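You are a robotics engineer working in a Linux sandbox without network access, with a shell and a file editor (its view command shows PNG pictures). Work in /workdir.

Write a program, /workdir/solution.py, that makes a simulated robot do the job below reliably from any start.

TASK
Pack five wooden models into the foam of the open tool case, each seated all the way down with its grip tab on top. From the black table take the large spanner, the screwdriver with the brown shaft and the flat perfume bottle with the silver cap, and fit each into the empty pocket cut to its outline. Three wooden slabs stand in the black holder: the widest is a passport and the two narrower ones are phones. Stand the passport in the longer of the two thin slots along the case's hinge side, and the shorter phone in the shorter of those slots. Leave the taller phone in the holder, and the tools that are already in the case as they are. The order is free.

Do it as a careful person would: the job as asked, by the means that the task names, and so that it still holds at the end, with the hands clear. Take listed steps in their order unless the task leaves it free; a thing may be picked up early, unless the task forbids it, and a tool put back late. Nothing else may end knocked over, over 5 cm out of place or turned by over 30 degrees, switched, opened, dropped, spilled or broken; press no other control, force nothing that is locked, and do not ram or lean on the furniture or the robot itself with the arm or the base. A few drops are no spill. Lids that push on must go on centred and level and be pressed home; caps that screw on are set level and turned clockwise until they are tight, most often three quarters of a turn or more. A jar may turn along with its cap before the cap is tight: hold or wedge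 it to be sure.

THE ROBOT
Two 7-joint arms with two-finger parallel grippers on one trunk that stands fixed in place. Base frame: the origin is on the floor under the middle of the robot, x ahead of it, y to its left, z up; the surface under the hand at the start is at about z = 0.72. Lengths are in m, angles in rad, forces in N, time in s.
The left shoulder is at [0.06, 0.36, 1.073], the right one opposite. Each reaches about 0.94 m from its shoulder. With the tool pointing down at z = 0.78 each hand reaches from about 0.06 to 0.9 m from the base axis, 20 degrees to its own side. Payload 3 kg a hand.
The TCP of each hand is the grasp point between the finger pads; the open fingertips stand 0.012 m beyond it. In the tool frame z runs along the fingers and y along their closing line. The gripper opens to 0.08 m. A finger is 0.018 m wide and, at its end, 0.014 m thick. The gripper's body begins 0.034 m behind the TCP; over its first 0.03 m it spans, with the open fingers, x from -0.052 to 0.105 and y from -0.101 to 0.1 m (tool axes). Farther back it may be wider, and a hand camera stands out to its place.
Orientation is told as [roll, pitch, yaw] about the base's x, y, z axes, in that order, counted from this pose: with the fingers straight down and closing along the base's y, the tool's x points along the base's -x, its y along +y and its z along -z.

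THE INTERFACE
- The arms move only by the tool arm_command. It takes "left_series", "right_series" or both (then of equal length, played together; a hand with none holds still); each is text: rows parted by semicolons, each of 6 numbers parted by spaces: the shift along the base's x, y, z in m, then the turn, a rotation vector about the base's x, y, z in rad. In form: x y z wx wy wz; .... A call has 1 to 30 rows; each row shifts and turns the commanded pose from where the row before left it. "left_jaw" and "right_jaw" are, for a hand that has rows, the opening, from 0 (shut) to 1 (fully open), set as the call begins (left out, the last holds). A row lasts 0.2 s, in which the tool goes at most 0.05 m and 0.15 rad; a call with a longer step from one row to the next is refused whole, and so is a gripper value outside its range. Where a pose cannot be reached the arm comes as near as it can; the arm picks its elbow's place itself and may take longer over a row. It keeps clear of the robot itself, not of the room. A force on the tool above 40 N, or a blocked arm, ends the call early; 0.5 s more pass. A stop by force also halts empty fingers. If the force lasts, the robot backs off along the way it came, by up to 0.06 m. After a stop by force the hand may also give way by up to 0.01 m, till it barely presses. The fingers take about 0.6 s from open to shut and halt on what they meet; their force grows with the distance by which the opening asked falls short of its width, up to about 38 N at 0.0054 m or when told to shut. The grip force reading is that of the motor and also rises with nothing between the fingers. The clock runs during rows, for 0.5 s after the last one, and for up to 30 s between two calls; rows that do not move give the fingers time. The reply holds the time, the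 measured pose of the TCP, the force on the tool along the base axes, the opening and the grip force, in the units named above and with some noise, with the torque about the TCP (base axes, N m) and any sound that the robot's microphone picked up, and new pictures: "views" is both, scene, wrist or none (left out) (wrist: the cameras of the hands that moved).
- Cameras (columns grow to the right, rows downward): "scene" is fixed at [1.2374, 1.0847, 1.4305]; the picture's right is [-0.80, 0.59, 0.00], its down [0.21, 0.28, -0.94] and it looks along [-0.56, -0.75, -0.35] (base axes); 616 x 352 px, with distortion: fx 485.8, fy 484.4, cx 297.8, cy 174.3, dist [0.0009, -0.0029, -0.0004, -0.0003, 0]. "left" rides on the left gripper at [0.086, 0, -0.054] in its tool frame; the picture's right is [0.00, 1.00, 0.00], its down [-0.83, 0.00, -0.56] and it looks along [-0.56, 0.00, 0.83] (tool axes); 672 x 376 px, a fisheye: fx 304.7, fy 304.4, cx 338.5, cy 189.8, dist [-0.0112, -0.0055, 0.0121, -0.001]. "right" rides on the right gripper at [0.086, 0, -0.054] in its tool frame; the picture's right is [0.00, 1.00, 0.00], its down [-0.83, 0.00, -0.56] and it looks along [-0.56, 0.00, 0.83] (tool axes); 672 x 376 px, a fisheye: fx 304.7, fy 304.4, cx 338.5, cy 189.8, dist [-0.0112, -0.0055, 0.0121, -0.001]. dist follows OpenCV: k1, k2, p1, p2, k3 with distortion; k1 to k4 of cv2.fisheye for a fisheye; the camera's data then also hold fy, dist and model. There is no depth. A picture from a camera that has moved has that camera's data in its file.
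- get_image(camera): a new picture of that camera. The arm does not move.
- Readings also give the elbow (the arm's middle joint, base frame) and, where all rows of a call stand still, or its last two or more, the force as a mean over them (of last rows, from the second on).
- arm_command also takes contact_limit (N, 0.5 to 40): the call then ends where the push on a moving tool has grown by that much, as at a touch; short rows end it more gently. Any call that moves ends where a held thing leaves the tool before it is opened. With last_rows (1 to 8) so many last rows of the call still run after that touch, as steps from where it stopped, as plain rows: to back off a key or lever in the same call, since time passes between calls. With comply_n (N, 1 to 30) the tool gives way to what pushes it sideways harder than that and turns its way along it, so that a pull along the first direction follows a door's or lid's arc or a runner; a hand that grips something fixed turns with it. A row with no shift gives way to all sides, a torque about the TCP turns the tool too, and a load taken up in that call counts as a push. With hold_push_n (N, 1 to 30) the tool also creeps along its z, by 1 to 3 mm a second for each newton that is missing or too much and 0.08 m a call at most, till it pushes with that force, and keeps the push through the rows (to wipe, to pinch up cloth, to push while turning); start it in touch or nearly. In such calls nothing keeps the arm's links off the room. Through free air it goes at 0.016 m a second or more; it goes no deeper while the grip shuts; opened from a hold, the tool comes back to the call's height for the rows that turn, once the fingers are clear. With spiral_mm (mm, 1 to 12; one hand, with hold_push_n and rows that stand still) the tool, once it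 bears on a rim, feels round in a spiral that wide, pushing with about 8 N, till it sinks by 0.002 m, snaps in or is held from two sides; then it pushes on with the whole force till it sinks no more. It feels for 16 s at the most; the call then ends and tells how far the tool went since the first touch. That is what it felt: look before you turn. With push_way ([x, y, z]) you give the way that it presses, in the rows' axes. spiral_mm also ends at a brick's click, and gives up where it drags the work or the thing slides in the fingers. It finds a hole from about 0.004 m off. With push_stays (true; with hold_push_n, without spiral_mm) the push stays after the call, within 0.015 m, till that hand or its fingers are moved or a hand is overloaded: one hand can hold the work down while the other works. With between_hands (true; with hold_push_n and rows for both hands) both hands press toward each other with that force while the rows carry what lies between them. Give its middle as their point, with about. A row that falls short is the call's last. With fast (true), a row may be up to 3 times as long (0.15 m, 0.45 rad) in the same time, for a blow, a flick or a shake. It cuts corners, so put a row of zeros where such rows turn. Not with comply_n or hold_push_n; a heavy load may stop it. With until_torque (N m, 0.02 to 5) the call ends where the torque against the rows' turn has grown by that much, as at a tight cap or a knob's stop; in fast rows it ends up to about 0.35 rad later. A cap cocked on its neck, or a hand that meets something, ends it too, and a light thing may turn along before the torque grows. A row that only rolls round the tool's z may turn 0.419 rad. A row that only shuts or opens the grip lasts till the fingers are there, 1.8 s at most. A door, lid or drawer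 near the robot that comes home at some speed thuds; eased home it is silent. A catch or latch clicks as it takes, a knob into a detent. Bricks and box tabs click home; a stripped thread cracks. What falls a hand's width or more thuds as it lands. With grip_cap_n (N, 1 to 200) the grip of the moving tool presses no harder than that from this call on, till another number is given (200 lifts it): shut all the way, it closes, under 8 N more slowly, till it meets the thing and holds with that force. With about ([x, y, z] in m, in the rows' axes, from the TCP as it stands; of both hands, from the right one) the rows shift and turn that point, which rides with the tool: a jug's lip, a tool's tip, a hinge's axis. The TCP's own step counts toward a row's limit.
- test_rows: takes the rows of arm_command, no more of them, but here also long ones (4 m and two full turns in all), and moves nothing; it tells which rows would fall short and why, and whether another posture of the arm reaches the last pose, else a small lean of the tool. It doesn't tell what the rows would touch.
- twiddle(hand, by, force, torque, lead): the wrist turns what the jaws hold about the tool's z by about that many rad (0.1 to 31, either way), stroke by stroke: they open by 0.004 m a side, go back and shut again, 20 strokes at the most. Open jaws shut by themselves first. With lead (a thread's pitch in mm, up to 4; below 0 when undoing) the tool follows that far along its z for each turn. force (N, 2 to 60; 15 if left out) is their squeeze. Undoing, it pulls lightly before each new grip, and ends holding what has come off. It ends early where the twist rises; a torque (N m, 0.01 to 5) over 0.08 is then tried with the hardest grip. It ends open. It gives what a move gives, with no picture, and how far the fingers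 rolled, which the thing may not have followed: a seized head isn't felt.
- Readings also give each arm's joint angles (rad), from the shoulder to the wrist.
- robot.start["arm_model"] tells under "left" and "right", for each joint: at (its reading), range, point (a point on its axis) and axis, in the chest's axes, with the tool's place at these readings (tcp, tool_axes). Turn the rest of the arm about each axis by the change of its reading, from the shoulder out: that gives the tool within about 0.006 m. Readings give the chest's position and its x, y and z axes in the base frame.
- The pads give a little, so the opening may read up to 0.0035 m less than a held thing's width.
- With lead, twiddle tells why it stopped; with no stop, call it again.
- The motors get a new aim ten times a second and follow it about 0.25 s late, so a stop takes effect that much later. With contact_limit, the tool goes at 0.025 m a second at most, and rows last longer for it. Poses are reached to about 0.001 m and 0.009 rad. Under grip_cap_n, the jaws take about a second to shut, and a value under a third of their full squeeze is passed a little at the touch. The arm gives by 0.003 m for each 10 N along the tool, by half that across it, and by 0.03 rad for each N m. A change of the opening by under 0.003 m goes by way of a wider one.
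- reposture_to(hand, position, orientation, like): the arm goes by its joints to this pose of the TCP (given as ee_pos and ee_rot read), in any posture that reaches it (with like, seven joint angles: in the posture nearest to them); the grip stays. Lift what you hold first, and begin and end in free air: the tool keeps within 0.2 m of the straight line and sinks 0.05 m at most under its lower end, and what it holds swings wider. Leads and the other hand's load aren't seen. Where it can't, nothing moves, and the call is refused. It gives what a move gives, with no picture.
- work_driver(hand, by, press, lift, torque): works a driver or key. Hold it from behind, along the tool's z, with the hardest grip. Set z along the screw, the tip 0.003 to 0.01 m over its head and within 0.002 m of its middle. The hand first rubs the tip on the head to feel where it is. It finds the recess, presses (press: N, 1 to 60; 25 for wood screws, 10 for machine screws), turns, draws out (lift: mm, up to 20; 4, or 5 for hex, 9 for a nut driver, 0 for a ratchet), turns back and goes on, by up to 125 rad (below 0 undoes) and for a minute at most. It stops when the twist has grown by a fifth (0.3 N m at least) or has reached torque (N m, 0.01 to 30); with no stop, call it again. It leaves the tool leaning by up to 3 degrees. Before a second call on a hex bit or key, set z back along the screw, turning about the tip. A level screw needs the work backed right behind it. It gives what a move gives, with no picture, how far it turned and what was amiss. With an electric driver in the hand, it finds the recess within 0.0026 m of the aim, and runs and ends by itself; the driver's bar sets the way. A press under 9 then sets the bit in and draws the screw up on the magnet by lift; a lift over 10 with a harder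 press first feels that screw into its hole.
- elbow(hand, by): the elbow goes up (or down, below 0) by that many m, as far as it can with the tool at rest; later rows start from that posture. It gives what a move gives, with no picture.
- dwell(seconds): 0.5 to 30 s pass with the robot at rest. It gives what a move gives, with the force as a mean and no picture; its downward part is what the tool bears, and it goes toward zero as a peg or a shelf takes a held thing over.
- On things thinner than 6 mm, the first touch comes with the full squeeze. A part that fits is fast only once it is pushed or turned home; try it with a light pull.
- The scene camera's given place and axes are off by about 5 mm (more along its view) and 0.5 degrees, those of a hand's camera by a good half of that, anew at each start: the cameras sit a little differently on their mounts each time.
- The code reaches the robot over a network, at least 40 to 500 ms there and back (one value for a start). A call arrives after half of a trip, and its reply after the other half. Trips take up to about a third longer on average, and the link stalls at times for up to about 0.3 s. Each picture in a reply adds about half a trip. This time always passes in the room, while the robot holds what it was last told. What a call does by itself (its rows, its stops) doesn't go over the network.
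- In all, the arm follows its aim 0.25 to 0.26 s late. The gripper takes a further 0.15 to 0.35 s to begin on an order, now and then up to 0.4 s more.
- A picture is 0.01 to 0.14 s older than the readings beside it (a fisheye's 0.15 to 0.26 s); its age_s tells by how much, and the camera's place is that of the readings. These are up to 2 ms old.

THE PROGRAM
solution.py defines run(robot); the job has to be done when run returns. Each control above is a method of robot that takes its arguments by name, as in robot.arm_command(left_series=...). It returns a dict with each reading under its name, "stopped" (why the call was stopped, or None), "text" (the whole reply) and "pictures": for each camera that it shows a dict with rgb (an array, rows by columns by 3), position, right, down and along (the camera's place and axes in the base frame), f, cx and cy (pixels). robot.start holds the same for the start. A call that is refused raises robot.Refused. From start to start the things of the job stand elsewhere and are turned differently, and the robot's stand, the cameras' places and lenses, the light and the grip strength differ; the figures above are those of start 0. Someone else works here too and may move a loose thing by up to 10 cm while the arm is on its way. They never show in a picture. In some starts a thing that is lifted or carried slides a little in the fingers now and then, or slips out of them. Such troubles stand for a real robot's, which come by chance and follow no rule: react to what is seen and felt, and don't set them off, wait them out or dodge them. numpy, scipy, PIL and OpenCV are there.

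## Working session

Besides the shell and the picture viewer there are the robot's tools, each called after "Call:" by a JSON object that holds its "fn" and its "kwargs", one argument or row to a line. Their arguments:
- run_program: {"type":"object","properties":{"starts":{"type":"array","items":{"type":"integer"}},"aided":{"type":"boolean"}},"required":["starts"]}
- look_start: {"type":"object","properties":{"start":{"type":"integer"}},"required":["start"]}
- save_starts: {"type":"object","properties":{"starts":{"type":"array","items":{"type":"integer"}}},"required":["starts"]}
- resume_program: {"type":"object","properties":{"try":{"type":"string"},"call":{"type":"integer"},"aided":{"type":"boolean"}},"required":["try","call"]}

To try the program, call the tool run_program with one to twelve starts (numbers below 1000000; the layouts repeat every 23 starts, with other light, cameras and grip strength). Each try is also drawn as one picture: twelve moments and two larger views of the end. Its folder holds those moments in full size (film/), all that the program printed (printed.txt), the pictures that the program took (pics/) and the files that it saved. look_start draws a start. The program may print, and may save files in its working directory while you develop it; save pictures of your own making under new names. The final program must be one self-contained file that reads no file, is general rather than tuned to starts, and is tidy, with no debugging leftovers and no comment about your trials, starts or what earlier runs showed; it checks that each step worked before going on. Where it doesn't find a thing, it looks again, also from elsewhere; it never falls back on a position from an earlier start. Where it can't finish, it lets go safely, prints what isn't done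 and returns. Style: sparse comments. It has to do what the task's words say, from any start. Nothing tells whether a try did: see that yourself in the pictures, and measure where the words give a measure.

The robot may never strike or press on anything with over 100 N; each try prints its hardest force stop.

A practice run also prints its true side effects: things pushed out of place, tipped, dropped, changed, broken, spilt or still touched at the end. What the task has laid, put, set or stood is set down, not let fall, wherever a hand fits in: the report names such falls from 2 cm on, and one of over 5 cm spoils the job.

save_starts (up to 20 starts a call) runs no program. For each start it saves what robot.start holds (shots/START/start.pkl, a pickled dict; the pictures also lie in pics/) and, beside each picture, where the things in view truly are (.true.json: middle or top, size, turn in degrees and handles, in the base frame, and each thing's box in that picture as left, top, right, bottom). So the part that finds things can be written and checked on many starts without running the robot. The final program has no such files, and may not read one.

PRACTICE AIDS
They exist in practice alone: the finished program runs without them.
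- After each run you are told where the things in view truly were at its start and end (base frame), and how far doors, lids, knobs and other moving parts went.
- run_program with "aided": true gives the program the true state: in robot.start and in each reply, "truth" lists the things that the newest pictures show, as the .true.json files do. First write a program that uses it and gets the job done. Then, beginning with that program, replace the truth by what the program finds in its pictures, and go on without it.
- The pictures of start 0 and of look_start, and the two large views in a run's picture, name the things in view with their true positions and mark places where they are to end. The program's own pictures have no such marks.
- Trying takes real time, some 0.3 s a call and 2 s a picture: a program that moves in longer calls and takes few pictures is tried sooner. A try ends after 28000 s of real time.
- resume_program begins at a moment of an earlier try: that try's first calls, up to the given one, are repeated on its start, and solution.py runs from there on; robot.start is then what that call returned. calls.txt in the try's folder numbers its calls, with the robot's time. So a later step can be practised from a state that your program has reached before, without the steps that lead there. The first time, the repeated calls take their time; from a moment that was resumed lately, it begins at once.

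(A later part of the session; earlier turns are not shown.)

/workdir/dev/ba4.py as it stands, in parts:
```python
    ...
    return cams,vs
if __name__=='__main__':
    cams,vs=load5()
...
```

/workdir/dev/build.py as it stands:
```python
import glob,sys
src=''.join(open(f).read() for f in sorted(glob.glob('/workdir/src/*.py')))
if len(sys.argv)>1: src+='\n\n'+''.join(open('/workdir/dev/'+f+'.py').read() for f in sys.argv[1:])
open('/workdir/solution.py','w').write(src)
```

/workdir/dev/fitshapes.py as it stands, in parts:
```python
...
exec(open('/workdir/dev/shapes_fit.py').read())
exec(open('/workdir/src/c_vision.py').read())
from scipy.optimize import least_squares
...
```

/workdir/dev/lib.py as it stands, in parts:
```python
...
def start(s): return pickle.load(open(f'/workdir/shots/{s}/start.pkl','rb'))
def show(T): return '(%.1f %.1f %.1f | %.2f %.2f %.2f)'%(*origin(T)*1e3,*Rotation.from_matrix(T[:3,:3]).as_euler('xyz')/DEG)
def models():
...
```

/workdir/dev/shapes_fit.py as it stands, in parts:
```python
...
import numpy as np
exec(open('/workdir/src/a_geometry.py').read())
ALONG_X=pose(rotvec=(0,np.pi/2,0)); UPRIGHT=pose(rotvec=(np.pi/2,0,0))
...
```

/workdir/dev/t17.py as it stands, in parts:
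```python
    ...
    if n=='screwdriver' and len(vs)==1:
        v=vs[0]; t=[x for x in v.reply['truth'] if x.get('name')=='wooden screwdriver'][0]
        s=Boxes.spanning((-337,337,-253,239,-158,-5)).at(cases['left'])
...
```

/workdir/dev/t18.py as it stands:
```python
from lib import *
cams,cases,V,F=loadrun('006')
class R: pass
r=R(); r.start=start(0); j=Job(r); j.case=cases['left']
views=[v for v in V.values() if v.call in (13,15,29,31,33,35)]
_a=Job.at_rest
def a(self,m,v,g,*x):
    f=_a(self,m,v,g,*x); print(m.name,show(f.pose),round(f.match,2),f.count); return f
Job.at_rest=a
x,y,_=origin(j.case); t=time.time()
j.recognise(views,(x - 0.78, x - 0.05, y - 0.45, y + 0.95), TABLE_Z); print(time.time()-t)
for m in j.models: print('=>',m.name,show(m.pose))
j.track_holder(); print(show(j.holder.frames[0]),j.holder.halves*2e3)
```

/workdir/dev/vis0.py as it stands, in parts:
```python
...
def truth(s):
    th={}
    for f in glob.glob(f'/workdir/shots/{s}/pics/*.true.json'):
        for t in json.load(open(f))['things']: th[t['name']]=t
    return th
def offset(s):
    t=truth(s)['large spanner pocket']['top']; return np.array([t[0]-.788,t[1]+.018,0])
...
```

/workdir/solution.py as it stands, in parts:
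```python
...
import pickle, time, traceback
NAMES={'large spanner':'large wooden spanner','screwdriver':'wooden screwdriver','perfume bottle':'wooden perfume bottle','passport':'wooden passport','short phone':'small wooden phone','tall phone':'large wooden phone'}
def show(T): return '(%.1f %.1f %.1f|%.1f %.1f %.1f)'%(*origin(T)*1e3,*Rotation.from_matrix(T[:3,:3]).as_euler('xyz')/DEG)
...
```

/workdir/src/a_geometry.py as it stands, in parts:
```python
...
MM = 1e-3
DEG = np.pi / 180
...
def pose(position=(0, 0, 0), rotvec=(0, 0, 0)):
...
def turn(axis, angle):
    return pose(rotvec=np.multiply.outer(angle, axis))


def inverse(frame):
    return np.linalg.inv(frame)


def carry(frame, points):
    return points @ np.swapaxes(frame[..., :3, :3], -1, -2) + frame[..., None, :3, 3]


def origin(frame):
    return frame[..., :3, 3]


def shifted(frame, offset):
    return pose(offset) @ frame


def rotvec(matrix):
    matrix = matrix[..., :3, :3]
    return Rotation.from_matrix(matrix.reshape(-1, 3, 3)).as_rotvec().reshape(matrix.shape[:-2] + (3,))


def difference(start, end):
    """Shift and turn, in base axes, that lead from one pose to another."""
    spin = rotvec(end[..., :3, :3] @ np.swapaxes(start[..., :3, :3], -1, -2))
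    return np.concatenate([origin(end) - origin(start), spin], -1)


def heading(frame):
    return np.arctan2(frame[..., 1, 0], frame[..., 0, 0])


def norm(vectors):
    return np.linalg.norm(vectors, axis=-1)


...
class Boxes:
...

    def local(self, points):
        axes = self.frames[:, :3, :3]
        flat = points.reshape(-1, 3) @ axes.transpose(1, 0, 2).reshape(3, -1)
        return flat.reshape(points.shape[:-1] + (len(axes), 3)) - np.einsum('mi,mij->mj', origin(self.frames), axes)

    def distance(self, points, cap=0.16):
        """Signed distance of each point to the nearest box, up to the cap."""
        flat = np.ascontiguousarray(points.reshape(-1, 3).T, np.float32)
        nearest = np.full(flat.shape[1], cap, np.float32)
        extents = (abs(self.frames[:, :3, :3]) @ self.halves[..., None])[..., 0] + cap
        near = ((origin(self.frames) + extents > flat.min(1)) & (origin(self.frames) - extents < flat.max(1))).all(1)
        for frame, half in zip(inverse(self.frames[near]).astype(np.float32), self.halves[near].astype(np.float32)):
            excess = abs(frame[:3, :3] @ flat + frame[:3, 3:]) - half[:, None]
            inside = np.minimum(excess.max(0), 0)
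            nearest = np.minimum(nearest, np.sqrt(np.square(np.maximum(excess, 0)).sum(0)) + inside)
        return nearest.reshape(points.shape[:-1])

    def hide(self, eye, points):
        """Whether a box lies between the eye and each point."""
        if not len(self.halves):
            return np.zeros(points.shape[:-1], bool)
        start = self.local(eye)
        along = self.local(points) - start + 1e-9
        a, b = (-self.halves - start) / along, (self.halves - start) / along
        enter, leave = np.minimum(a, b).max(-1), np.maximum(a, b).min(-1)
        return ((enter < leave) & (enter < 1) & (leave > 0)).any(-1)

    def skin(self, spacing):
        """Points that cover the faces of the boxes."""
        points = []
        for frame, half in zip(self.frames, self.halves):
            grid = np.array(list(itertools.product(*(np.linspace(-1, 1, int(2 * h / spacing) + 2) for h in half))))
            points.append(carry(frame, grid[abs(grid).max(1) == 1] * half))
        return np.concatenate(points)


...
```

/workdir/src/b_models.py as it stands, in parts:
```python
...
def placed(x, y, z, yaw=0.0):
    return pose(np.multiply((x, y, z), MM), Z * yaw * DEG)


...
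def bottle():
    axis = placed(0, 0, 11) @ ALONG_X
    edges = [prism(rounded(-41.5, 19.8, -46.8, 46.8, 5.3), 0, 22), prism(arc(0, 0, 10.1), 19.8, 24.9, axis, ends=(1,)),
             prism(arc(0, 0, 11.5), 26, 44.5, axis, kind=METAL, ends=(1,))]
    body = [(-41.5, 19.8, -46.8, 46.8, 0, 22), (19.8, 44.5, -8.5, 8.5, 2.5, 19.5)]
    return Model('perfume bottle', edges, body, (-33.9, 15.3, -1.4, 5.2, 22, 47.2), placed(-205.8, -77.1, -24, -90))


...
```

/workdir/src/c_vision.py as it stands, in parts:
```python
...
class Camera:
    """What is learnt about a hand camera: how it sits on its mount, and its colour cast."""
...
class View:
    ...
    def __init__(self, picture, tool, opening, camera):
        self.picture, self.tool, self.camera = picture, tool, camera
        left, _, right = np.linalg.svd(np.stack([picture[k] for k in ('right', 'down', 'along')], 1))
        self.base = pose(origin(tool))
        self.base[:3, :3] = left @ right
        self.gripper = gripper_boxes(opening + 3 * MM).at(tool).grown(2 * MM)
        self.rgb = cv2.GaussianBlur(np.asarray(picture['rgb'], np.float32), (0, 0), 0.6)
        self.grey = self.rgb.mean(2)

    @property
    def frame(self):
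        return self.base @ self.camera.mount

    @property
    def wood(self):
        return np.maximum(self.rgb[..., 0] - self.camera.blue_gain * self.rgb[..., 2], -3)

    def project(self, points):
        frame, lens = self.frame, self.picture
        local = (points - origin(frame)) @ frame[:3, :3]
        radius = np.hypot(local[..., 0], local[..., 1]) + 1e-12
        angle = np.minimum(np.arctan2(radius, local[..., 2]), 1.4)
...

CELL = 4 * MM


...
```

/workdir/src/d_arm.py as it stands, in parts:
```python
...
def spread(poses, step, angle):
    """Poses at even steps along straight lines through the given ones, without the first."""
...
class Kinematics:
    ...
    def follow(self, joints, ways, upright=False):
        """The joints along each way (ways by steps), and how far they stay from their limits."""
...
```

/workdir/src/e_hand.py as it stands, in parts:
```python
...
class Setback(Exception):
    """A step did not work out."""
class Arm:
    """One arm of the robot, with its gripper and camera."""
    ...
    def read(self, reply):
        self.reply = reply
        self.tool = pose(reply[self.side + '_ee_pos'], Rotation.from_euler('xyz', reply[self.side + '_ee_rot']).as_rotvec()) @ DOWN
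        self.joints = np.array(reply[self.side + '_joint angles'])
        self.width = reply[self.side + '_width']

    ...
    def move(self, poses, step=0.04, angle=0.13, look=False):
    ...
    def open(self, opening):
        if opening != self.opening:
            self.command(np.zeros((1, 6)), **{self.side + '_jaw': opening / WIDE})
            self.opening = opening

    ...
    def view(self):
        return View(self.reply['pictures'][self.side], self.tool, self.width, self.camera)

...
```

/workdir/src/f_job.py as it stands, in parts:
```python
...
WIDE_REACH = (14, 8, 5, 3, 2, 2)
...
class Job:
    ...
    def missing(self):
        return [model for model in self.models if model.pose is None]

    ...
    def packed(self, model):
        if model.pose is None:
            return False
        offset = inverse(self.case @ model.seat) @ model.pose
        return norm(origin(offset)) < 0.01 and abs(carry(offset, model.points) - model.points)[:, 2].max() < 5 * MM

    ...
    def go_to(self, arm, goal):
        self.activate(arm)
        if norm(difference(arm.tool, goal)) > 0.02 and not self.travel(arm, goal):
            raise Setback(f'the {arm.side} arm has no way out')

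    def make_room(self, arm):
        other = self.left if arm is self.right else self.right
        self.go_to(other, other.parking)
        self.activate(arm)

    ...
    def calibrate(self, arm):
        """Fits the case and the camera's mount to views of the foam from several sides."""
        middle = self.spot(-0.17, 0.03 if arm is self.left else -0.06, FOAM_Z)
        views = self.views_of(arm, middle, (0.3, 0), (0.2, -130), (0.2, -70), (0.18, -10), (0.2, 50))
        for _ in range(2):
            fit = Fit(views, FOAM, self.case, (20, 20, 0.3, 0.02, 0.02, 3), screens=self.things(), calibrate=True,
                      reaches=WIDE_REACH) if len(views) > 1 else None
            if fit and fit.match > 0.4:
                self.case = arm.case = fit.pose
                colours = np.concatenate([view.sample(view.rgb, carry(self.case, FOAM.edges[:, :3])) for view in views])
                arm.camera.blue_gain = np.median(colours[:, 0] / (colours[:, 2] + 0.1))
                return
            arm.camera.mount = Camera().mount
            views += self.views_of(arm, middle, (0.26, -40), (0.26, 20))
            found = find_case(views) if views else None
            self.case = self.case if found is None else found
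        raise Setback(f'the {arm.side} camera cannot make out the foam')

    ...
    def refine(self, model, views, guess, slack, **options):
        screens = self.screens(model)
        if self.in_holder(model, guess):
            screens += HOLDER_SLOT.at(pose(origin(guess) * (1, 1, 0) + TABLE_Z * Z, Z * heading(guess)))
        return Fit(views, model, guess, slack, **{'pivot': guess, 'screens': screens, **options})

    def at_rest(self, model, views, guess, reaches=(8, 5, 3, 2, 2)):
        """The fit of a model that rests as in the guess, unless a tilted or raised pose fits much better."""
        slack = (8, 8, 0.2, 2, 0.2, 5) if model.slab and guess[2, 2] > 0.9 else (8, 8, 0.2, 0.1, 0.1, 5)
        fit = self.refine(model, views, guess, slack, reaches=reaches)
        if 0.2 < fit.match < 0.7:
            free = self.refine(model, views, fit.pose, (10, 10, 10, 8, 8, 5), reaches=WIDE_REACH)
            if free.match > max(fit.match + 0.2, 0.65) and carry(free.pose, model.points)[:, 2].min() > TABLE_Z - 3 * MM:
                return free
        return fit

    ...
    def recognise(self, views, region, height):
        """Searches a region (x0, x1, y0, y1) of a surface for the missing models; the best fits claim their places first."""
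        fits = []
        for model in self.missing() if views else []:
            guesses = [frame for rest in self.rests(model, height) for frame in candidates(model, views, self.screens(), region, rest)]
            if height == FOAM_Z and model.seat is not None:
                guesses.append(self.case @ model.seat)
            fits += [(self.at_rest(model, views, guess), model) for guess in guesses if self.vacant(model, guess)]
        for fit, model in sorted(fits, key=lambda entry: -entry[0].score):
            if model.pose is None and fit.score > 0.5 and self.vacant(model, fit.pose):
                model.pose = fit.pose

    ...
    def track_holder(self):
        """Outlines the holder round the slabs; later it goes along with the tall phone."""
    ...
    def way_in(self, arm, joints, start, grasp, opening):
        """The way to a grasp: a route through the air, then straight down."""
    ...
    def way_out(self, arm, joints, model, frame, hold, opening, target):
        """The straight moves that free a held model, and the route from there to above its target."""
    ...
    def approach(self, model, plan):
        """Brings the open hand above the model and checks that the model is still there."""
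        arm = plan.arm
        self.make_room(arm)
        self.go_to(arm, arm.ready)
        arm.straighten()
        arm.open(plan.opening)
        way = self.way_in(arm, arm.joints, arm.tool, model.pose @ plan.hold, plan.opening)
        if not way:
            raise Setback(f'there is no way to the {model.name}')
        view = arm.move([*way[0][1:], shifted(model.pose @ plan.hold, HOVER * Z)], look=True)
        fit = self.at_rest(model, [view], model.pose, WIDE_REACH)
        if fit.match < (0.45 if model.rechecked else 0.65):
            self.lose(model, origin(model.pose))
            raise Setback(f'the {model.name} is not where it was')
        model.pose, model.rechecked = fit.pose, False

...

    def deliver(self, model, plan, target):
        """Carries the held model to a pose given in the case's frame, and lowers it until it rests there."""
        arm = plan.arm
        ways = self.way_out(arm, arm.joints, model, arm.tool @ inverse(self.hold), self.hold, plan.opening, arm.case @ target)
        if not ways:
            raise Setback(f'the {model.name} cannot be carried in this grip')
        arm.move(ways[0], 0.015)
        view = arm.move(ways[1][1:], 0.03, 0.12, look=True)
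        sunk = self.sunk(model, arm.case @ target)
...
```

```bash
cd /workdir/dev && OMP_NUM_THREADS=1 python -m cProfile -s tottime t18.py | sed -n '/function calls/,$p' | head -22 | cut -c1-140
```

```text
         1890846 function calls (1874581 primitive calls) in 50.136 seconds

   Ordered by: internal time

   ncalls  tottime  percall  cumtime  percall filename:lineno(function)
    28873   13.670    0.000   13.670    0.000 {method 'reduce' of 'numpy.ufunc' objects}
      810    6.289    0.008    6.289    0.008 {filter2D}
     3132    5.341    0.002   20.127    0.006 a_geometry.py:118(hide)
     1548    4.861    0.003    4.861    0.003 c_vision.py:33(wood)
    10162    3.122    0.000    4.172    0.000 c_vision.py:37(project)
     6264    2.292    0.000    2.523    0.000 a_geometry.py:101(local)
     1512    1.305    0.001   16.498    0.011 c_vision.py:91(measure_edges)
     1512    1.211    0.001    6.832    0.005 c_vision.py:65(expected_edges)
     8136    1.160    0.000    1.160    0.000 {remap}
     1620    0.815    0.001   22.317    0.014 c_vision.py:45(shows)
    10162    0.641    0.000    0.905    0.000 _polynomial_impl.py:711(polyval)
       58    0.525    0.009    0.525    0.009 {GaussianBlur}
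       47    0.432    0.009   18.838    0.401 c_vision.py:132(__init__)
     5790    0.361    0.000    0.415    0.000 a_geometry.py:40(carry)
        6    0.325    0.054   28.349    4.725 c_vision.py:171(search)
     5355    0.295    0.000    0.377    0.000 _index_tricks_impl.py:344(__getitem__)
      810    0.286    0.000    0.286    0.000 {method 'at' of 'numpy.ufunc' objects}
```

```bash
cd /workdir && python - <<'E'
s=open('src/a_geometry.py').read()
old=s[s.index("    def local(self, points):"):s.index("    def distance(")]
s=s.replace(old,"")
old=s[s.index("    def hide("):s.index("    def skin(")]
new='''    def hide(self, eye, points):
        """Whether a box lies between the eye and each point."""
        rays = np.ascontiguousarray((points - eye).reshape(-1, 3).T, np.float32)
        hidden = np.zeros(rays.shape[1], bool)
        if hidden.size and len(self.halves):
            to_box = inverse(self.frames)
            corners = np.array([(0, 0, 0), *itertools.product(*zip(rays.min(1), rays.max(1)))])
            hull = carry(to_box, eye + corners).astype(np.float32)
            near = ((hull.min(1) < self.halves) & (hull.max(1) > -self.halves)).all(1)
            for axes, start, half in zip(to_box[near, :3, :3], hull[near, 0, :, None], self.halves[near, :, None]):
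                pace = 1 / (axes.astype(np.float32) @ rays + 1e-9)
                middle, reach = -start * pace, half.astype(np.float32) * abs(pace)
                hidden |= (middle - reach).max(0).clip(0) < np.minimum((middle + reach).min(0), 1)
        return hidden.reshape(points.shape[:-1])

'''
s=s.replace(old,new)
open('src/a_geometry.py','w').write(s)
s=open('src/c_vision.py').read()
s=s.replace("""    @property
    def wood(self):
        return np.maximum(self.rgb[..., 0] - self.camera.blue_gain * self.rgb[..., 2], -3)

""","")
s=s.replace("""        self.grey = self.rgb.mean(2)
""","""        self.grey = self.rgb.mean(2)
        self.wood = np.maximum(self.rgb[..., 0] - camera.blue_gain * self.rgb[..., 2], -3)
""")
open('src/c_vision.py','w').write(s)
s=open('src/f_job.py').read()
s=s.replace("arm.camera.blue_gain = np.median(colours[:, 0] / (colours[:, 2] + 0.1))","arm.camera.blue_gain = float(np.median(colours[:, 0] / (colours[:, 2] + 0.1)))")
s=s.replace("""        fit = self.at_rest(model, [view], model.pose, WIDE_REACH)
        if fit.match < (0.45 if model.rechecked else 0.65):""","""        guesses = (model.pose @ placed(along, 0, 0) for along in (0, 12, -12, 24, -24))
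        fit = best_fit((self.at_rest(model, [view], guess, WIDE_REACH) for guess in guesses), 0.85)
        if fit.match < (0.45 if model.rechecked else 0.65):""")
old=s[s.index("        fits = []\n        for pitch"):s.index("    def deliver(")]
new='''        guesses = (pose(-slid * MM * Z) @ view.tool @ turn(Y, pitch * DEG) @ inverse(self.hold)
                   for pitch, slid in itertools.product((0, -8, 8, -18, 18, -30, 30), (0, 8)))
        fit = best_fit((self.refine(model, [view], guess, slack, pivot=view.tool, reaches=WIDE_REACH) for guess in guesses), 0.7)
        if fit.match > 0.4:
            model.pose, self.hold = fit.pose, inverse(fit.pose) @ view.tool
        return fit.match

'''
s=s.replace(old,new)
s=s.replace("""        if 0.2 < fit.match < 0.7:
""","""        if 0.2 < fit.match < 0.7 and (model.leads or len(views) == 1):
""")
open('src/f_job.py','w').write(s)
s=open('src/c_vision.py').read()
s=s.replace("""CELL = 4 * MM
""",'''def best_fit(fits, enough):
    """Goes through the fits until one matches well enough; a later one must be clearly better to be preferred."""
    best = None
    for fit in fits:
        if best is None or fit.match > best.match + 0.07 and fit.count > best.count / 2:
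            best = fit
        if best.match > enough:
            break
    return best


CELL = 4 * MM
''')
open('src/c_vision.py','w').write(s)
E
cd dev;  OMP_NUM_THREADS=1 python -m cProfile -s tottime t18.py | sed -n '/=>/,$p' | head -22 | cut -c1-140
```

```text
=> perfume bottle (349.0 58.5 720.4 | -0.01 0.03 -91.71)
=> passport (409.8 -112.3 743.8 | -0.79 0.09 90.11)
=> short phone (407.8 -256.1 744.0 | -0.09 -0.01 89.55)
=> screwdriver (318.0 252.8 720.1 | -0.01 0.05 -69.59)
=> large spanner (440.7 346.3 720.0 | -0.05 0.01 -91.98)
=> tall phone (435.8 -256.5 743.9 | -0.04 0.09 89.91)
(421.8 -179.4 759.5 | 0.00 0.00 89.91) [[260.91  81.77  79.  ]]
         1611148 function calls (1594883 primitive calls) in 23.541 seconds

   Ordered by: internal time

   ncalls  tottime  percall  cumtime  percall filename:lineno(function)
      810    6.065    0.007    6.065    0.007 {filter2D}
     6118    2.345    0.000    3.047    0.000 c_vision.py:34(project)
     1908    1.991    0.001    3.440    0.002 a_geometry.py:113(hide)
    48600    1.650    0.000    1.650    0.000 {method 'reduce' of 'numpy.ufunc' objects}
      900    0.718    0.001    4.141    0.005 c_vision.py:62(expected_edges)
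     4860    0.717    0.000    0.717    0.000 {remap}
      900    0.687    0.001    6.771    0.008 c_vision.py:88(measure_edges)
     1008    0.550    0.001    5.040    0.005 c_vision.py:42(shows)
       58    0.502    0.009    1.656    0.029 c_vision.py:20(__init__)
       58    0.502    0.009    0.502    0.009 {GaussianBlur}
```

```bash
cd /workdir && cat > dev/aid.py <<'E'
# ---- development logging
import pickle, time, traceback
NAMES={'large spanner':'large wooden spanner','screwdriver':'wooden screwdriver','perfume bottle':'wooden perfume bottle','passport':'wooden passport','short phone':'small wooden phone','tall phone':'large wooden phone'}
def show(T): return '(%.1f %.1f %.1f|%.1f %.1f %.1f)'%(*origin(T)*1e3,*Rotation.from_matrix(T[:3,:3]).as_euler('xyz')/DEG) if T is not None else 'None'
def six(d): return ' '.join('%.1f'%v for v in d*([1e3]*3+[1/DEG]*3))
class Spy:
    def __init__(s,robot): s.r=robot; s.start=robot.start; s.Refused=robot.Refused; s.log=[robot.start]; s.n=0; s.last=robot.start; s.fits=[]; s.times=[]; s.truth={}; s.note(robot.start)
    def note(s,r):
        for x in r.get('truth') or []:
            if isinstance(x,dict) and 'centre' in x: s.truth[x['name']]=(s.n,x)
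    def __getattr__(s,name):
        def call(**k):
            t=time.time(); r=getattr(s.r,name)(**k); s.n+=1; s.times.append((time.time()-t,r['clock']-s.last['clock'],len(r.get('pictures') or ()))); s.last=r; s.note(r)
            if r.get('pictures'): s.log.append(r); r['call']=s.n
            if r.get('stopped') and ('contact_limit' not in k or 'left the' in r['stopped']): print('   STOP',s.n,r['stopped'][:90],r['left_ee_pos'],r['right_ee_pos'])
            if 'sound' in r['text'].lower() or 'heard' in r['text'].lower(): print('   SOUND',s.n,[l[:150] for l in r['text'].split('\n') if 'sound' in l.lower() or 'heard' in l.lower()])
            if name!='arm_command': print('   call',s.n,name)
            return r
        return call
def versus(model,T):
    n,t=SPY.truth.get(NAMES[model.name],(None,None))
    if t is None or T is None: return ''
    return 'true%s-est %s yaw %s tilt %s'%('' if n==SPY.n else '@%d'%n,np.round((np.array(t['centre'])-carry(T,np.array([[0,0,model.height/2]]))[0])*1e3,1),t.get('yaw'),t.get('tilt'))
_refine=Job.refine
def refine(self,model,views,guess,slack=None,**o):
    f=_refine(self,model,views,guess,slack,**o)
    if len(views)==1: print('  fit',SPY.n,model.name[-8:],show(f.pose),'m %.2f n %d'%(f.match,f.count),'moved',six(difference(guess,f.pose)),versus(model,f.pose))
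    model.tried=getattr(model,'tried',[])+[round(f.score,2)]
    SPY.fits.append((model.name,[id(v.picture) for v in views],guess,f.pose))
    return f
Job.refine=refine
_rec=Job.recognise
def recognise(self,views,region,height):
    ms=self.missing()
    for m in ms: m.tried=[]
    _rec(self,views,region,height)
    for m in ms: print('FOUND',SPY.n,len(views),round(height,2),m.name[-8:],show(m.pose),m.tried,versus(m,m.pose))
Job.recognise=recognise
_choose=Job.choose
def choose(self,m):
    t=time.process_time(); p=_choose(self,m)
    print('PLAN',SPY.n,m.name,'%s %s yaw %.0f tilt %.0f'%(p.arm.side,'ENDS' if p.width>.02 else 'side',(heading(p.hold[:,1:])/DEG-90)%360,np.arcsin(p.hold[2,0])/DEG),show(p.target),'t',SPY.last['clock'],'cpu %.0f'%(time.process_time()-t))
    return p
Job.choose=choose
_cal=Job.calibrate
def calibrate(self,arm):
    _cal(self,arm); print('CAL',arm.side,show(arm.case),np.round(origin(inverse(Camera().mount)@arm.camera.mount)*1e3,1),np.round(rotvec(arm.camera.mount)*1e3,1),round(float(arm.camera.blue_gain),3))
Job.calibrate=calibrate
_tc=Job.track_case
def track_case(self,arm,view):
    c=arm.case; _tc(self,arm,view); d=difference(c,arm.case)
    if norm(d[:3])>.001 or norm(d[3:])>.003 or c is arm.case: print('   case',SPY.n,six(d))
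Job.track_case=track_case
_open=Arm.open
def open_(self,o):
    _open(self,o)
    if o==0: print('   shut',SPY.n,self.width,self.reply[self.side+'_finger_force'],self.reply[self.side+'_force'])
Arm.open=open_
_feel=Arm.feel
def feel(self,goal,overshoot=0):
    r=_feel(self,goal,overshoot)
    if r or overshoot: print('   feel',SPY.n,r,six(difference(shifted(goal,-overshoot/3*Z),self.tool)),self.reply[self.side+'_force'])
    return r
Arm.feel=feel
def setback(self,*a): Exception.__init__(self,*a); print('SETBACK',SPY.n,str(a[0])[:100])
Setback.__init__=setback
_run=run
def run(robot):
    global SPY
    spy=SPY=Spy(robot); t=time.process_time(); w=time.time()
    try: _run(spy)
    except Exception: print(traceback.format_exc())
    T=np.array(spy.times); c=np.linalg.lstsq(np.c_[np.ones(len(T)),T[:,1:]],T[:,0],rcond=None)[0]
    print('calls',spy.n,'pictures',len(spy.log),'cpu',round(time.process_time()-t),'clock',spy.last['clock'],'wall',round(time.time()-w),'per call/s/pic',c.round(2))
    ids={id(p):(k,h) for k,r in enumerate(spy.log) for h,p in r['pictures'].items()}
    pickle.dump(spy.log,open('log.pkl','wb')); pickle.dump([(n,[ids[i] for i in v],g,p) for n,v,g,p in spy.fits],open('fits.pkl','wb'))
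E
cat > dev/plan_test.py <<'E'
from lib import *
import lib
class R: pass
def fake_move(self,poses,step=.03,angle=.12,look=False):
    way=spread([self.tool,*poses],.02,.08); tr,pl=self.kinematics.follow(self.joints,way[None])
    if pl.min()<0: print('   LIMIT',pl.min())
    self.joints=tr[0,-1]; self.tool=way[-1]
Arm.move=fake_move
Arm.look=lambda s: 1
def setup(s):
    r=R(); r.start=start(s); j=Job(r); th=truth(s); o=offset(s)
    j.case=pose(np.array([.913,-.077,.928])+o); j.wary=False
    for a in j.arms: a.case=j.case
    return j,th,o
def put(j,th,o):
    for m,n in ((j.spanner,'large wooden spanner'),(j.screwdriver,'wooden screwdriver')):
        m.pose=pose((*th[n]['centre'][:2],.72),Z*th[n]['yaw']*DEG)
    j.bottle.pose=pose(np.array([.349,.058,.72])+o,Z*-91.6*DEG)
    for m,p in ((j.passport,(.408,-.113)),(j.phone,(.408,-.256)),(j.tall_phone,(.436,-.256))): m.pose=pose(np.array([*p,.744])+o,Z*90*DEG)
    j.track_holder()
def describe(plan,m):
    z=plan.hold[:3,2]; return '%s %s yaw %.0f tilt %.0f at %s -> %s'%(plan.arm.side,'ENDS' if plan.width>.02 else 'side',(heading(plan.hold[:,1:])/DEG-90)%360,np.arcsin(plan.hold[2,0])/DEG,np.round((origin(plan.hold)-Z*m.height)*1e3),'seat' if np.allclose(origin(plan.target),origin(m.seat)) else 'STAGE '+show(plan.target))
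def simulate(j,models,verbose=True):
    for m in models:
        for k in range(3):
            t=time.time()
            try:
                plan=j.choose(m)
                a=plan.arm; j.make_room(a); j.go_to(a,a.ready)
            except Setback as e: print('  FAIL',m.name,e,round(time.time()-t,1)); break
            a.joints=a.ready_joints; way=j.way_in(a,a.joints,a.tool,m.pose@plan.hold,plan.opening)[0]
            a.opening=plan.opening; a.move([*way[1:],m.pose@plan.hold]); q0=a.joints
            w=j.way_out(a,a.joints,m,m.pose,plan.hold,plan.opening,a.case@plan.target)
            if not w: print('  FAIL way out'); break
            a.move([*w[0],*w[1][1:],a.case@plan.target@plan.hold]); ex=origin(w[0][-1])-origin(m.pose@plan.hold); m.pose=a.case@plan.target; q1=a.joints
            a.move([shifted(a.tool,.045*Z)])
            if verbose: print('  ',m.name[-8:],describe(plan,m),'exit',np.round(ex*1e3),'q3,4: %.2f %.2f'%(q1[2],q1[3]),'%.2f %.2f'%(q0[2],q0[3]),round(time.time()-t,1),flush=True)
            if j.packed(m): break
if __name__=='__main__':
  for s in map(int,sys.argv[1:]):
    j,th,o=setup(s); print('== start',s,o*1e3); t=time.time()
    put(j,th,o); simulate(j,j.to_pack)
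E
cd dev; OMP_NUM_THREADS=1 python plan_test.py 1 19; cd ..; python dev/build.py aid
```

```text
== start 1 [ -50. -100.    0.]
   e bottle right side yaw 180 tilt 20 at [-11.   2.  -3.] -> seat exit [  0.   0. 253.] q3,4: -0.12 1.88 0.17 2.44 3.6
   passport right side yaw 0 tilt 20 at [ 2.  0. -3.] -> seat exit [  0.   0. 229.] q3,4: -0.74 2.24 -0.04 2.79 4.2
   rt phone left ENDS yaw 270 tilt -20 at [ 0.  2. -2.] -> STAGE (-505.0 -36.0 -184.0 | 0.00 0.00 90.00) exit [  0.   0. 130.] q3,4: 0.44 1.92 0.42 1.23 5.2
   rt phone right side yaw 0 tilt 20 at [ 2.  0. -2.] -> seat exit [  0.   0. 229.] q3,4: -0.45 1.83 -0.04 2.79 4.3
   ewdriver left side yaw 0 tilt 35 at [-58.   0.  -3.] -> seat exit [  0.   0. 253.] q3,4: 0.10 1.31 -0.30 2.80 4.4
    spanner right ENDS yaw 90 tilt -0 at [-0. -0. -6.] -> seat exit [  0.   0. 253.] q3,4: 0.22 1.43 0.15 2.27 3.4
== start 19 [-50.   0.   0.]
   e bottle left side yaw 0 tilt -20 at [-11.   2.  -3.] -> seat exit [  0.   0. 253.] q3,4: -0.43 1.29 -0.87 2.64 3.8
   passport right side yaw 0 tilt 5 at [ 0.  0. -5.] -> seat exit [  0.   0. 229.] q3,4: -0.47 1.98 -0.02 2.73 4.4
   rt phone left ENDS yaw 90 tilt 20 at [ 0.  2. -2.] -> STAGE (-505.0 -36.0 -184.0 | 0.00 0.00 90.00) exit [  0.   0. 229.] q3,4: 0.27 2.27 0.28 1.75 4.3
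   rt phone right side yaw 0 tilt 5 at [ 0.  0. -3.] -> seat exit [  0.   0. 229.] q3,4: -0.35 1.51 -0.02 2.73 3.7
  FAIL screwdriver the right arm has no way out 2.8
  FAIL large spanner the right arm has no way out 3.1
```

Call:
{"fn": "run_program", "kwargs": {
  "starts": [1,2,9],
  "aided": true
}}

```text
start 1: the program ran to its end; ended at 361 s after 125 calls; force stops 0; side effects: none; picture: runs/007_start1/film.png
truly, at the start (base frame, m): large wooden spanner middle [0.427, 0.008, 0.738], turned -90.0 degrees; large spanner pocket top [0.738, -0.118, 0.912], turned 1.0 degrees; wooden screwdriver middle [0.353, 0.396, 0.746], turned -37.0 degrees; screwdriver pocket top [0.726, -0.045, 0.898], turned 180.0 degrees; wooden passport middle [0.358, -0.213, 0.817], turned -90.0 degrees; small wooden phone middle [0.358, -0.356, 0.818], turned -90.0 degrees; phone pocket top [0.771, -0.328, 0.818], turned 0.0 degrees; wooden perfume bottle middle [0.299, -0.042, 0.744], turned -73.0 degrees; perfume pocket top [0.656, -0.258, 0.904], turned -90.0 degrees; near stay link middle [0.541, -0.416, 1.077], turned to -0.0 degrees (shut 0.0, open 178.0); near stay arm middle [0.538, -0.294, 0.982], turned to -0.0 degrees (shut -4.0, open 175.0); tool case lid middle [0.863, -0.529, 1.197], turned to 93.9 degrees (shut 0.0, open 94.0); large wooden phone middle [0.386, -0.356, 0.832], turned -90.0 degrees; perfume bottle cap middle [0.298, -0.079, 0.732], turned 71.0 degrees; near case latch middle [0.683, 0.076, 0.888], turned to 176.0 degrees (shut 0.0, open 176.0); slotted holder middle [0.37, -0.28, 0.759], turned -90.0 degrees
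truly, at the end (base frame, m): large wooden spanner middle [0.738, -0.117, 0.931], turned 1.0 degrees; large spanner pocket top [0.738, -0.118, 0.912], turned 1.0 degrees; wooden screwdriver middle [0.727, -0.045, 0.925], turned -180.0 degrees; screwdriver pocket top [0.726, -0.045, 0.898], turned 180.0 degrees; wooden passport middle [0.662, -0.328, 0.917], turned 0.0 degrees; small wooden phone middle [0.771, -0.328, 0.893], turned 0.0 degrees; wooden perfume bottle middle [0.657, -0.253, 0.928], turned 92.0 degrees; perfume pocket top [0.656, -0.258, 0.904], turned -90.0 degrees; near stay link middle [0.541, -0.416, 1.077], turned to -0.0 degrees (shut 0.0, open 178.0); near stay arm middle [0.538, -0.294, 0.982], turned to -0.0 degrees (shut -4.0, open 175.0); large wooden phone middle [0.386, -0.356, 0.832], turned -90.0 degrees
truly, parts that move: near stay link turns from 0 (shut) to 178 (open) degrees: -0 at the start, -0 to -0 on the way, -0 at the end; near stay arm turns from -4 (shut) to 175 (open) degrees: -0 at the start, -0 to -0 on the way, -0 at the end; tool case lid turns from 0 (shut) to 94 (open) degrees: 93.9 at the start, 93.9 to 93.9 on the way, 93.9 at the end; near case latch turns from 0 (shut) to 176 (open) degrees: 176 at the start, 176 to 176 on the way, 176 at the end
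.3] yaw 0.0 tilt 1
  fit 116  spanner (736.9 -122.3 949.2|-11.9 -0.2 0.6) m 0.32 n 455 moved -0.5 0.3 4.7 -3.9 -0.2 0.1 true-est [ 1.3 -0.5  3.6] yaw 0.0 tilt 1
  fit 116  spanner (737.3 -118.1 952.3|1.4 -0.3 0.5) m 0.67 n 434 moved -0.0 -9.5 -1.5 -16.6 -0.3 -0.3 true-est [ 0.8 -0.5  0.2] yaw 0.0 tilt 1
  fit 116  spanner (735.4 -114.1 948.0|2.3 1.3 2.1) m 0.42 n 436 moved -1.9 -5.6 2.2 -15.7 1.1 1.6 true-est [ 2.1 -4.1  4.5] yaw 0.0 tilt 1
  fit 116  spanner (737.4 -118.1 952.2|0.9 -0.3 0.6) m 0.66 n 436 moved -0.0 9.9 -1.5 18.9 -0.0 0.2 true-est [ 0.7 -0.6  0.3] yaw 0.0 tilt 1
  fit 116  spanner (736.9 -123.0 949.1|-13.4 -0.1 0.7) m 0.33 n 458 moved -0.5 5.0 3.4 4.6 0.1 0.3 true-est [ 1.2 -0.3  3.9] yaw 0.0 tilt 1
  fit 116  spanner (736.6 -115.3 955.5|13.2 -1.1 -0.3) m 0.39 n 424 moved -0.6 -12.8 -1.1 -16.8 -0.9 -1.2 true-est [ 1.7  0.5 -2.5] yaw 0.0 tilt 1
  fit 116  spanner (735.9 -100.1 949.0|34.1 1.4 2.1) m 0.26 n 400 moved -1.3 2.4 0.4 4.0 1.7 1.3 true-est [ 1.4 -8.6  6.7] yaw 0.0 tilt 1
  fit 116  spanner (737.0 -131.0 955.2|-31.4 0.7 -0.9) m 0.24 n 307 moved -0.4 3.0 -1.2 -1.4 0.7 -1.3 true-est [ 0.7  2.3 -0. ] yaw 0.0 tilt 1
  fit 116  spanner (737.1 -125.1 948.3|-19.0 0.2 1.0) m 0.31 n 458 moved -0.3 8.9 -0.1 11.0 0.4 0.6 true-est [0.9 0.1 5.2] yaw 0.0 tilt 1
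   case 116 0.9 1.7 -0.0 0.0 -0.0 0.4
  fit 117  spanner (738.3 -117.2 935.8|-1.3 0.6 1.1) m 0.72 n 445 moved 0.2 -0.2 0.2 -1.5 0.2 -0.0 true-est [ 0.5 -1.2  0.7] yaw 1.0 tilt 2
   case 117 -0.1 -0.9 -0.1 -0.0 -0.0 -0.3
   feel 121 True -1.1 1.1 -0.1 -0.0 0.0 0.3 [0.2, 0.1, 0.1]
  fit 123  spanner (737.3 -116.2 912.0|0.1 0.0 1.0) m 0.96 n 369 moved -1.1 1.1 -0.1 0.1 0.0 0.3 true-est [ 0.7 -0.7  0.5] yaw 1.0 tilt 0
  fit 124 e bottle (657.4 -253.7 903.9|-0.0 0.0 -89.6) m 0.97 n 160 moved 1.0 -1.6 0.0 0.0 -0.0 0.0 true-est [-0.4  0.7  0.5] yaw 92.0 tilt 90
  fit 124 passport (663.2 -328.8 842.9|0.4 0.1 180.0) m 0.94 n 161 moved 0.4 -0.8 0.0 -0.5 -0.0 -0.4 true-est [-1.1  0.3  0.7] yaw 0.0 tilt 0
  fit 124 rt phone (771.4 -323.0 818.1|-1.9 -0.1 179.9) m 0.94 n 125 moved 0.9 1.2 0.0 0.3 -0.0 0.6 true-est [-0.5 -2.6  0.6] yaw 0.0 tilt 0
  fit 124 ewdriver (726.6 -45.0 898.5|-0.0 -0.0 -179.8) m 0.96 n 191 moved -0.2 0.2 0.0 0.0 -0.0 0.2 true-est [ 0.4 -0.   0. ] yaw -180.0 tilt 0
  fit 124  spanner (737.8 -117.0 912.0|0.1 0.0 0.9) m 0.99 n 362 moved 0.5 -0.7 0.0 -0.0 -0.0 -0.1 true-est [0.2 0.  0.5] yaw 1.0 tilt 0
calls 125 pictures 48 cpu 58 clock 360.9 wall 566 per call/s/pic [0.77 0.84 1.99]

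start 2: the program ran to its end; ended at 788 s after 262 calls; force stops 0; side effects: none; picture: runs/007_start2/film.png
truly, at the start (base frame, m): large wooden spanner middle [0.353, 0.188, 0.738], turned 2.0 degrees; large spanner pocket top [0.788, -0.018, 0.912], turned 1.0 degrees; wooden screwdriver middle [0.365, 0.45, 0.746], turned -127.0 degrees; screwdriver pocket top [0.776, 0.055, 0.898], turned 180.0 degrees; wooden passport middle [0.408, -0.112, 0.817], turned -90.0 degrees; small wooden phone middle [0.408, -0.256, 0.818], turned -90.0 degrees; wooden perfume bottle middle [0.349, 0.059, 0.744], turned -73.0 degrees; perfume pocket top [0.707, -0.158, 0.904], turned -90.0 degrees; near stay link middle [0.592, -0.316, 1.077], turned to -0.0 degrees (shut 0.0, open 178.0); near stay arm middle [0.588, -0.194, 0.982], turned to -0.0 degrees (shut -4.0, open 175.0); near case latch middle [0.733, 0.176, 0.888], turned to 176.0 degrees (shut 0.0, open 176.0); tool case lid middle [0.913, -0.429, 1.197], turned to 93.9 degrees (shut 0.0, open 94.0); large wooden phone middle [0.436, -0.256, 0.832], turned -90.0 degrees
truly, at the end (base frame, m): large wooden spanner middle [0.789, -0.017, 0.931], turned 1.0 degrees; large spanner pocket top [0.788, -0.018, 0.912], turned 1.0 degrees; wooden screwdriver middle [0.777, 0.056, 0.925], turned 180.0 degrees; screwdriver pocket top [0.776, 0.055, 0.898], turned 180.0 degrees; wooden passport middle [0.714, -0.228, 0.917], turned 0.0 degrees; small wooden phone middle [0.82, -0.227, 0.893], turned 0.0 degrees; wooden perfume bottle middle [0.706, -0.154, 0.928], turned 91.0 degrees; perfume pocket top [0.707, -0.158, 0.904], turned -90.0 degrees; near stay link middle [0.592, -0.316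, 1.077], turned to -0.0 degrees (shut 0.0, open 178.0)
truly, parts that move: near stay link turns from 0 (shut) to 178 (open) degrees: -0 at the start, -0 to -0 on the way, -0 at the end; near stay arm turns from -4 (shut) to 175 (open) degrees: -0 at the start, -0 to -0 on the way, -0 at the end; near case latch turns from 0 (shut) to 176 (open) degrees: 176 at the start, 176 to 176 on the way, 176 at the end; tool case lid turns from 0 (shut) to 94 (open) degrees: 93.9 at the start, 93.9 to 93.9 on the way, 93.9 at the end; far case latch turns from 0 (shut) to 176 (open) degrees: 176 at the start, 176 to 176 on the way, 176 at the end; far stay link turns from 0 (shut) to 178 (open) degrees: -0 at the start, -0 to -0 on the way, -0 at the end; far stay arm turns from -4 (shut) to 175 (open) degrees: -0 at the start, -0 to -0 on the way, -0 at the end
3.4 true-est [ 75.9 -34.6  -0.3] yaw -23.0 tilt 90
  fit 232 e bottle (390.9 103.4 720.2|3.9 -0.6 117.8) m 0.08 n 202 moved 3.4 -0.5 -0.2 0.2 0.1 2.5 true-est [ 60.6 -14.9   0.3] yaw -23.0 tilt 90
  fit 232 e bottle (373.7 125.9 720.8|3.9 -0.7 119.4) m 0.09 n 195 moved 1.6 -10.5 0.1 0.3 0.1 4.2 true-est [ 77.7 -37.4  -0.4] yaw -23.0 tilt 90
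  fit 232 e bottle (392.6 90.2 720.4|3.9 -0.1 111.3) m 0.17 n 197 moved 0.1 -2.7 0.1 -0.3 -0.1 -3.9 true-est [58.8 -1.8  0.1] yaw -23.0 tilt 90
SETBACK 232 the perfume bottle is not where it was
FOUND 236 2 0.72 e bottle None [0.34, 0.31, 0.19, 0.48, 0.75, 0.2, 0.33, 0.53] 
FOUND 244 6 0.72 e bottle (454.3 88.7 720.2|-0.0 0.0 -42.1) [0.63, 0.64, 0.91, 0.27, 0.64, 0.29, 0.36, 0.61, 0.64] true-est [-1.3  0.3  0.2] yaw -23.0 tilt 90
PLAN 244 perfume bottle right side yaw 180 tilt 20 (-205.8 -77.1 -24.0|0.0 0.0 -90.0) t 735.6 cpu 2
  fit 247 e bottle (453.4 89.2 720.2|-0.0 0.0 -42.5) m 0.87 n 194 moved -0.8 0.5 -0.0 -0.0 -0.0 -0.4 true-est [-0.4 -0.2  0.2] yaw -23.0 tilt 90
   shut 250 0.0067 21.2 [-0.6, -0.4, 0.3]
  fit 251 e bottle (453.2 89.3 720.5|-0.2 -0.6 -42.7) m 0.80 n 167 moved -0.2 0.1 0.3 -0.6 -0.3 -0.2 true-est [-0.  -0.6 -0.1] yaw -134.0 tilt 90
  fit 253 e bottle (706.2 -153.3 953.4|0.6 -0.5 -90.6) m 0.83 n 167 moved 0.0 -0.2 0.1 -0.3 -0.1 -0.1 true-est [ 0.  -0.9 -0. ] yaw 48.0 tilt 91
  fit 254 e bottle (707.0 -154.8 934.8|-0.5 0.1 -90.1) m 0.85 n 167 moved -0.1 0.0 -0.1 -0.1 0.1 -0.0 true-est [-0.2 -0.1 -0.4] yaw 110.0 tilt 91
   feel 258 True 0.2 1.4 0.5 -0.0 -0.3 -0.1 [-0.4, 0.6, 0.3]
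  fit 260 e bottle (706.6 -153.7 904.5|-0.0 0.0 -90.6) m 0.92 n 116 moved -0.1 0.2 0.1 0.0 0.0 -0.2 true-est [-0.6 -0.3 -0.1] yaw 91.0 tilt 90
  fit 261 e bottle (706.1 -155.2 904.5|0.0 0.0 -90.6) m 0.99 n 159 moved -0.5 -1.5 -0.0 0.0 -0.0 0.1 true-est [-0.1  1.2 -0.1] yaw 91.0 tilt 90
  fit 261 passport (712.6 -228.3 843.2|0.2 -0.1 179.3) m 0.99 n 172 moved -1.4 -1.6 -0.0 -0.3 -0.0 1.1 true-est [1.3 0.1 0.5] yaw 0.0 tilt 0
  fit 261 rt phone (819.3 -225.8 818.0|-0.8 -0.0 179.4) m 0.95 n 124 moved -1.0 2.9 -0.0 1.7 -0.0 -0.3 true-est [ 0.7 -0.1  0.7] yaw 0.0 tilt 0
  fit 261 ewdriver (777.3 55.3 898.7|-0.0 0.0 179.7) m 0.92 n 205 moved 0.6 -0.7 -0.0 0.0 -0.0 -0.2 true-est [-0.3  0.7 -0.2] yaw 180.0 tilt 0
  fit 261  spanner (789.4 -17.8 912.3|0.0 0.0 0.2) m 0.94 n 360 moved -0.6 -0.5 0.0 0.0 0.0 -0.0 true-est [-0.4  0.8  0.2] yaw 1.0 tilt 0
calls 262 pictures 103 cpu 135 clock 788.3 wall 1152 per call/s/pic [0.93 0.74 1.69]

start 9: the program ran to its end; ended at 425 s after 120 calls; force stops 0; side effects: none; picture: runs/007_start9/film.png
truly, at the start (base frame, m): large wooden spanner middle [0.531, 0.075, 0.738], turned -59.0 degrees; large spanner pocket top [0.788, -0.068, 0.912], turned 1.0 degrees; wooden screwdriver middle [0.423, 0.336, 0.746], turned 10.0 degrees; screwdriver pocket top [0.776, 0.005, 0.898], turned 180.0 degrees; wooden passport middle [0.408, -0.162, 0.817], turned -90.0 degrees; small wooden phone middle [0.408, -0.306, 0.818], turned -90.0 degrees; wooden perfume bottle middle [0.349, 0.009, 0.744], turned -73.0 degrees; perfume pocket top [0.707, -0.208, 0.904], turned -90.0 degrees; near stay link middle [0.592, -0.366, 1.077], turned to -0.0 degrees (shut 0.0, open 178.0); near stay arm middle [0.588, -0.244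, 0.982], turned to -0.0 degrees (shut -4.0, open 175.0); large wooden phone middle [0.436, -0.306, 0.832], turned -90.0 degrees; near case latch middle [0.733, 0.126, 0.888], turned to 176.0 degrees (shut 0.0, open 176.0); slotted holder middle [0.42, -0.23, 0.759], turned -90.0 degrees
truly, at the end (base frame, m): large wooden spanner middle [0.531, 0.075, 0.738], turned -59.0 degrees; large spanner pocket top [0.788, -0.068, 0.912], turned 1.0 degrees; wooden screwdriver middle [0.776, 0.006, 0.925], turned 180.0 degrees; screwdriver pocket top [0.776, 0.005, 0.898], turned 180.0 degrees; wooden passport middle [0.715, -0.279, 0.917], turned 0.0 degrees; small wooden phone middle [0.82, -0.279, 0.893], turned 0.0 degrees; wooden perfume bottle middle [0.707, -0.204, 0.928], turned 91.0 degrees; perfume pocket top [0.707, -0.208, 0.904], turned -90.0 degrees; near stay link middle [0.592, -0.366, 1.077], turned to -0.0 degrees (shut 0.0, open 178.0)
truly, parts that move: near stay link turns from 0 (shut) to 178 (open) degrees: -0 at the start, -0 to -0 on the way, -0 at the end; near stay arm turns from -4 (shut) to 175 (open) degrees: -0 at the start, -0 to -0 on the way, -0 at the end; near case latch turns from 0 (shut) to 176 (open) degrees: 176 at the start, 176 to 176 on the way, 176 at the end; tool case lid turns from 0 (shut) to 94 (open) degrees: 93.9 at the start, 93.9 to 93.9 on the way, 93.9 at the end; far case latch turns from 0 (shut) to 176 (open) degrees: 176 at the start, 176 to 176 on the way, 176 at the end
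r
SETBACK 115 no grip serves to move the large spanner
SETBACK 115 no grip serves to move the large spanner
SETBACK 115 no grip serves to move the large spanner
   case 117 -1.3 0.2 -0.1 -0.0 0.0 0.1
  fit 117 e bottle (708.5 -205.2 904.2|0.0 -0.0 -90.1) m 0.96 n 163 moved 1.2 -1.3 -0.0 -0.0 -0.0 0.4 true-est [-1.5  1.2  0.2] yaw 91.0 tilt 90
  fit 117 passport (716.2 -280.3 843.0|0.2 -0.0 -179.5) m 0.99 n 179 moved 1.3 -1.0 -0.0 -0.3 0.0 0.5 true-est [-1.3  1.   0.7] yaw 0.0 tilt 0
  fit 117 rt phone (821.7 -277.2 817.9|-0.7 -0.0 -179.4) m 0.91 n 125 moved 1.4 2.9 -0.0 1.2 0.0 0.4 true-est [-1.7 -0.9  0.8] yaw 0.0 tilt 0
  fit 117 ewdriver (775.5 5.6 898.7|0.1 0.0 179.9) m 0.95 n 207 moved -0.8 0.3 -0.0 0.0 0.0 -0.1 true-est [ 0.5  0.4 -0.2] yaw 180.0 tilt 0
SETBACK 117 no grip serves to move the large spanner
SETBACK 117 no grip serves to move the large spanner
SETBACK 117 no grip serves to move the large spanner
SETBACK 117 no grip serves to move the large spanner
  fit 118 e bottle (708.6 -205.1 904.2|0.0 -0.0 -90.1) m 0.94 n 163 moved 1.3 -1.2 -0.0 0.0 -0.0 0.4 true-est [-1.6  1.1  0.2] yaw 91.0 tilt 90
  fit 118 passport (716.3 -280.0 843.0|0.2 -0.0 -179.3) m 0.98 n 179 moved 1.3 -0.7 -0.0 -0.2 -0.0 0.7 true-est [-1.3  0.8  0.7] yaw 0.0 tilt 0
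  fit 118 rt phone (822.2 -275.8 817.9|-1.2 0.0 -179.7) m 0.91 n 124 moved 1.8 4.3 -0.0 1.7 0.0 0.1 true-est [-2.2 -1.7  0.8] yaw 0.0 tilt 0
  fit 118 ewdriver (775.4 5.8 898.7|0.0 0.0 179.8) m 0.94 n 207 moved -0.9 0.5 -0.0 0.0 0.0 -0.3 true-est [ 0.6  0.1 -0.2] yaw 180.0 tilt 0
SETBACK 118 no grip serves to move the large spanner
SETBACK 118 no grip serves to move the large spanner
SETBACK 118 no grip serves to move the large spanner
SETBACK 118 no grip serves to move the large spanner
  fit 119 e bottle (708.4 -205.0 904.2|0.0 -0.0 -90.1) m 0.94 n 163 moved 1.0 -1.1 -0.0 0.0 -0.0 0.4 true-est [-1.4  1.   0.2] yaw 91.0 tilt 90
  fit 119 passport (716.0 -280.4 843.0|0.4 -0.0 -179.4) m 0.97 n 179 moved 1.0 -1.0 -0.0 -0.4 0.0 0.5 true-est [-1.1  0.9  0.7] yaw 0.0 tilt 0
  fit 119 rt phone (821.6 -275.5 817.9|-1.2 0.0 -179.4) m 0.91 n 124 moved 1.3 4.6 -0.0 1.7 0.0 0.4 true-est [-1.6 -1.9  0.8] yaw 0.0 tilt 0
  fit 119 ewdriver (775.1 5.8 898.7|0.1 0.0 179.9) m 0.93 n 207 moved -1.3 0.5 -0.0 0.0 0.0 -0.2 true-est [ 0.9  0.2 -0.2] yaw 180.0 tilt 0
Not done: the large spanner is not packed (no grip serves to move the large spanner).
calls 120 pictures 45 cpu 134 clock 425.0 wall 662 per call/s/pic [1.19 0.7  1.57]
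```

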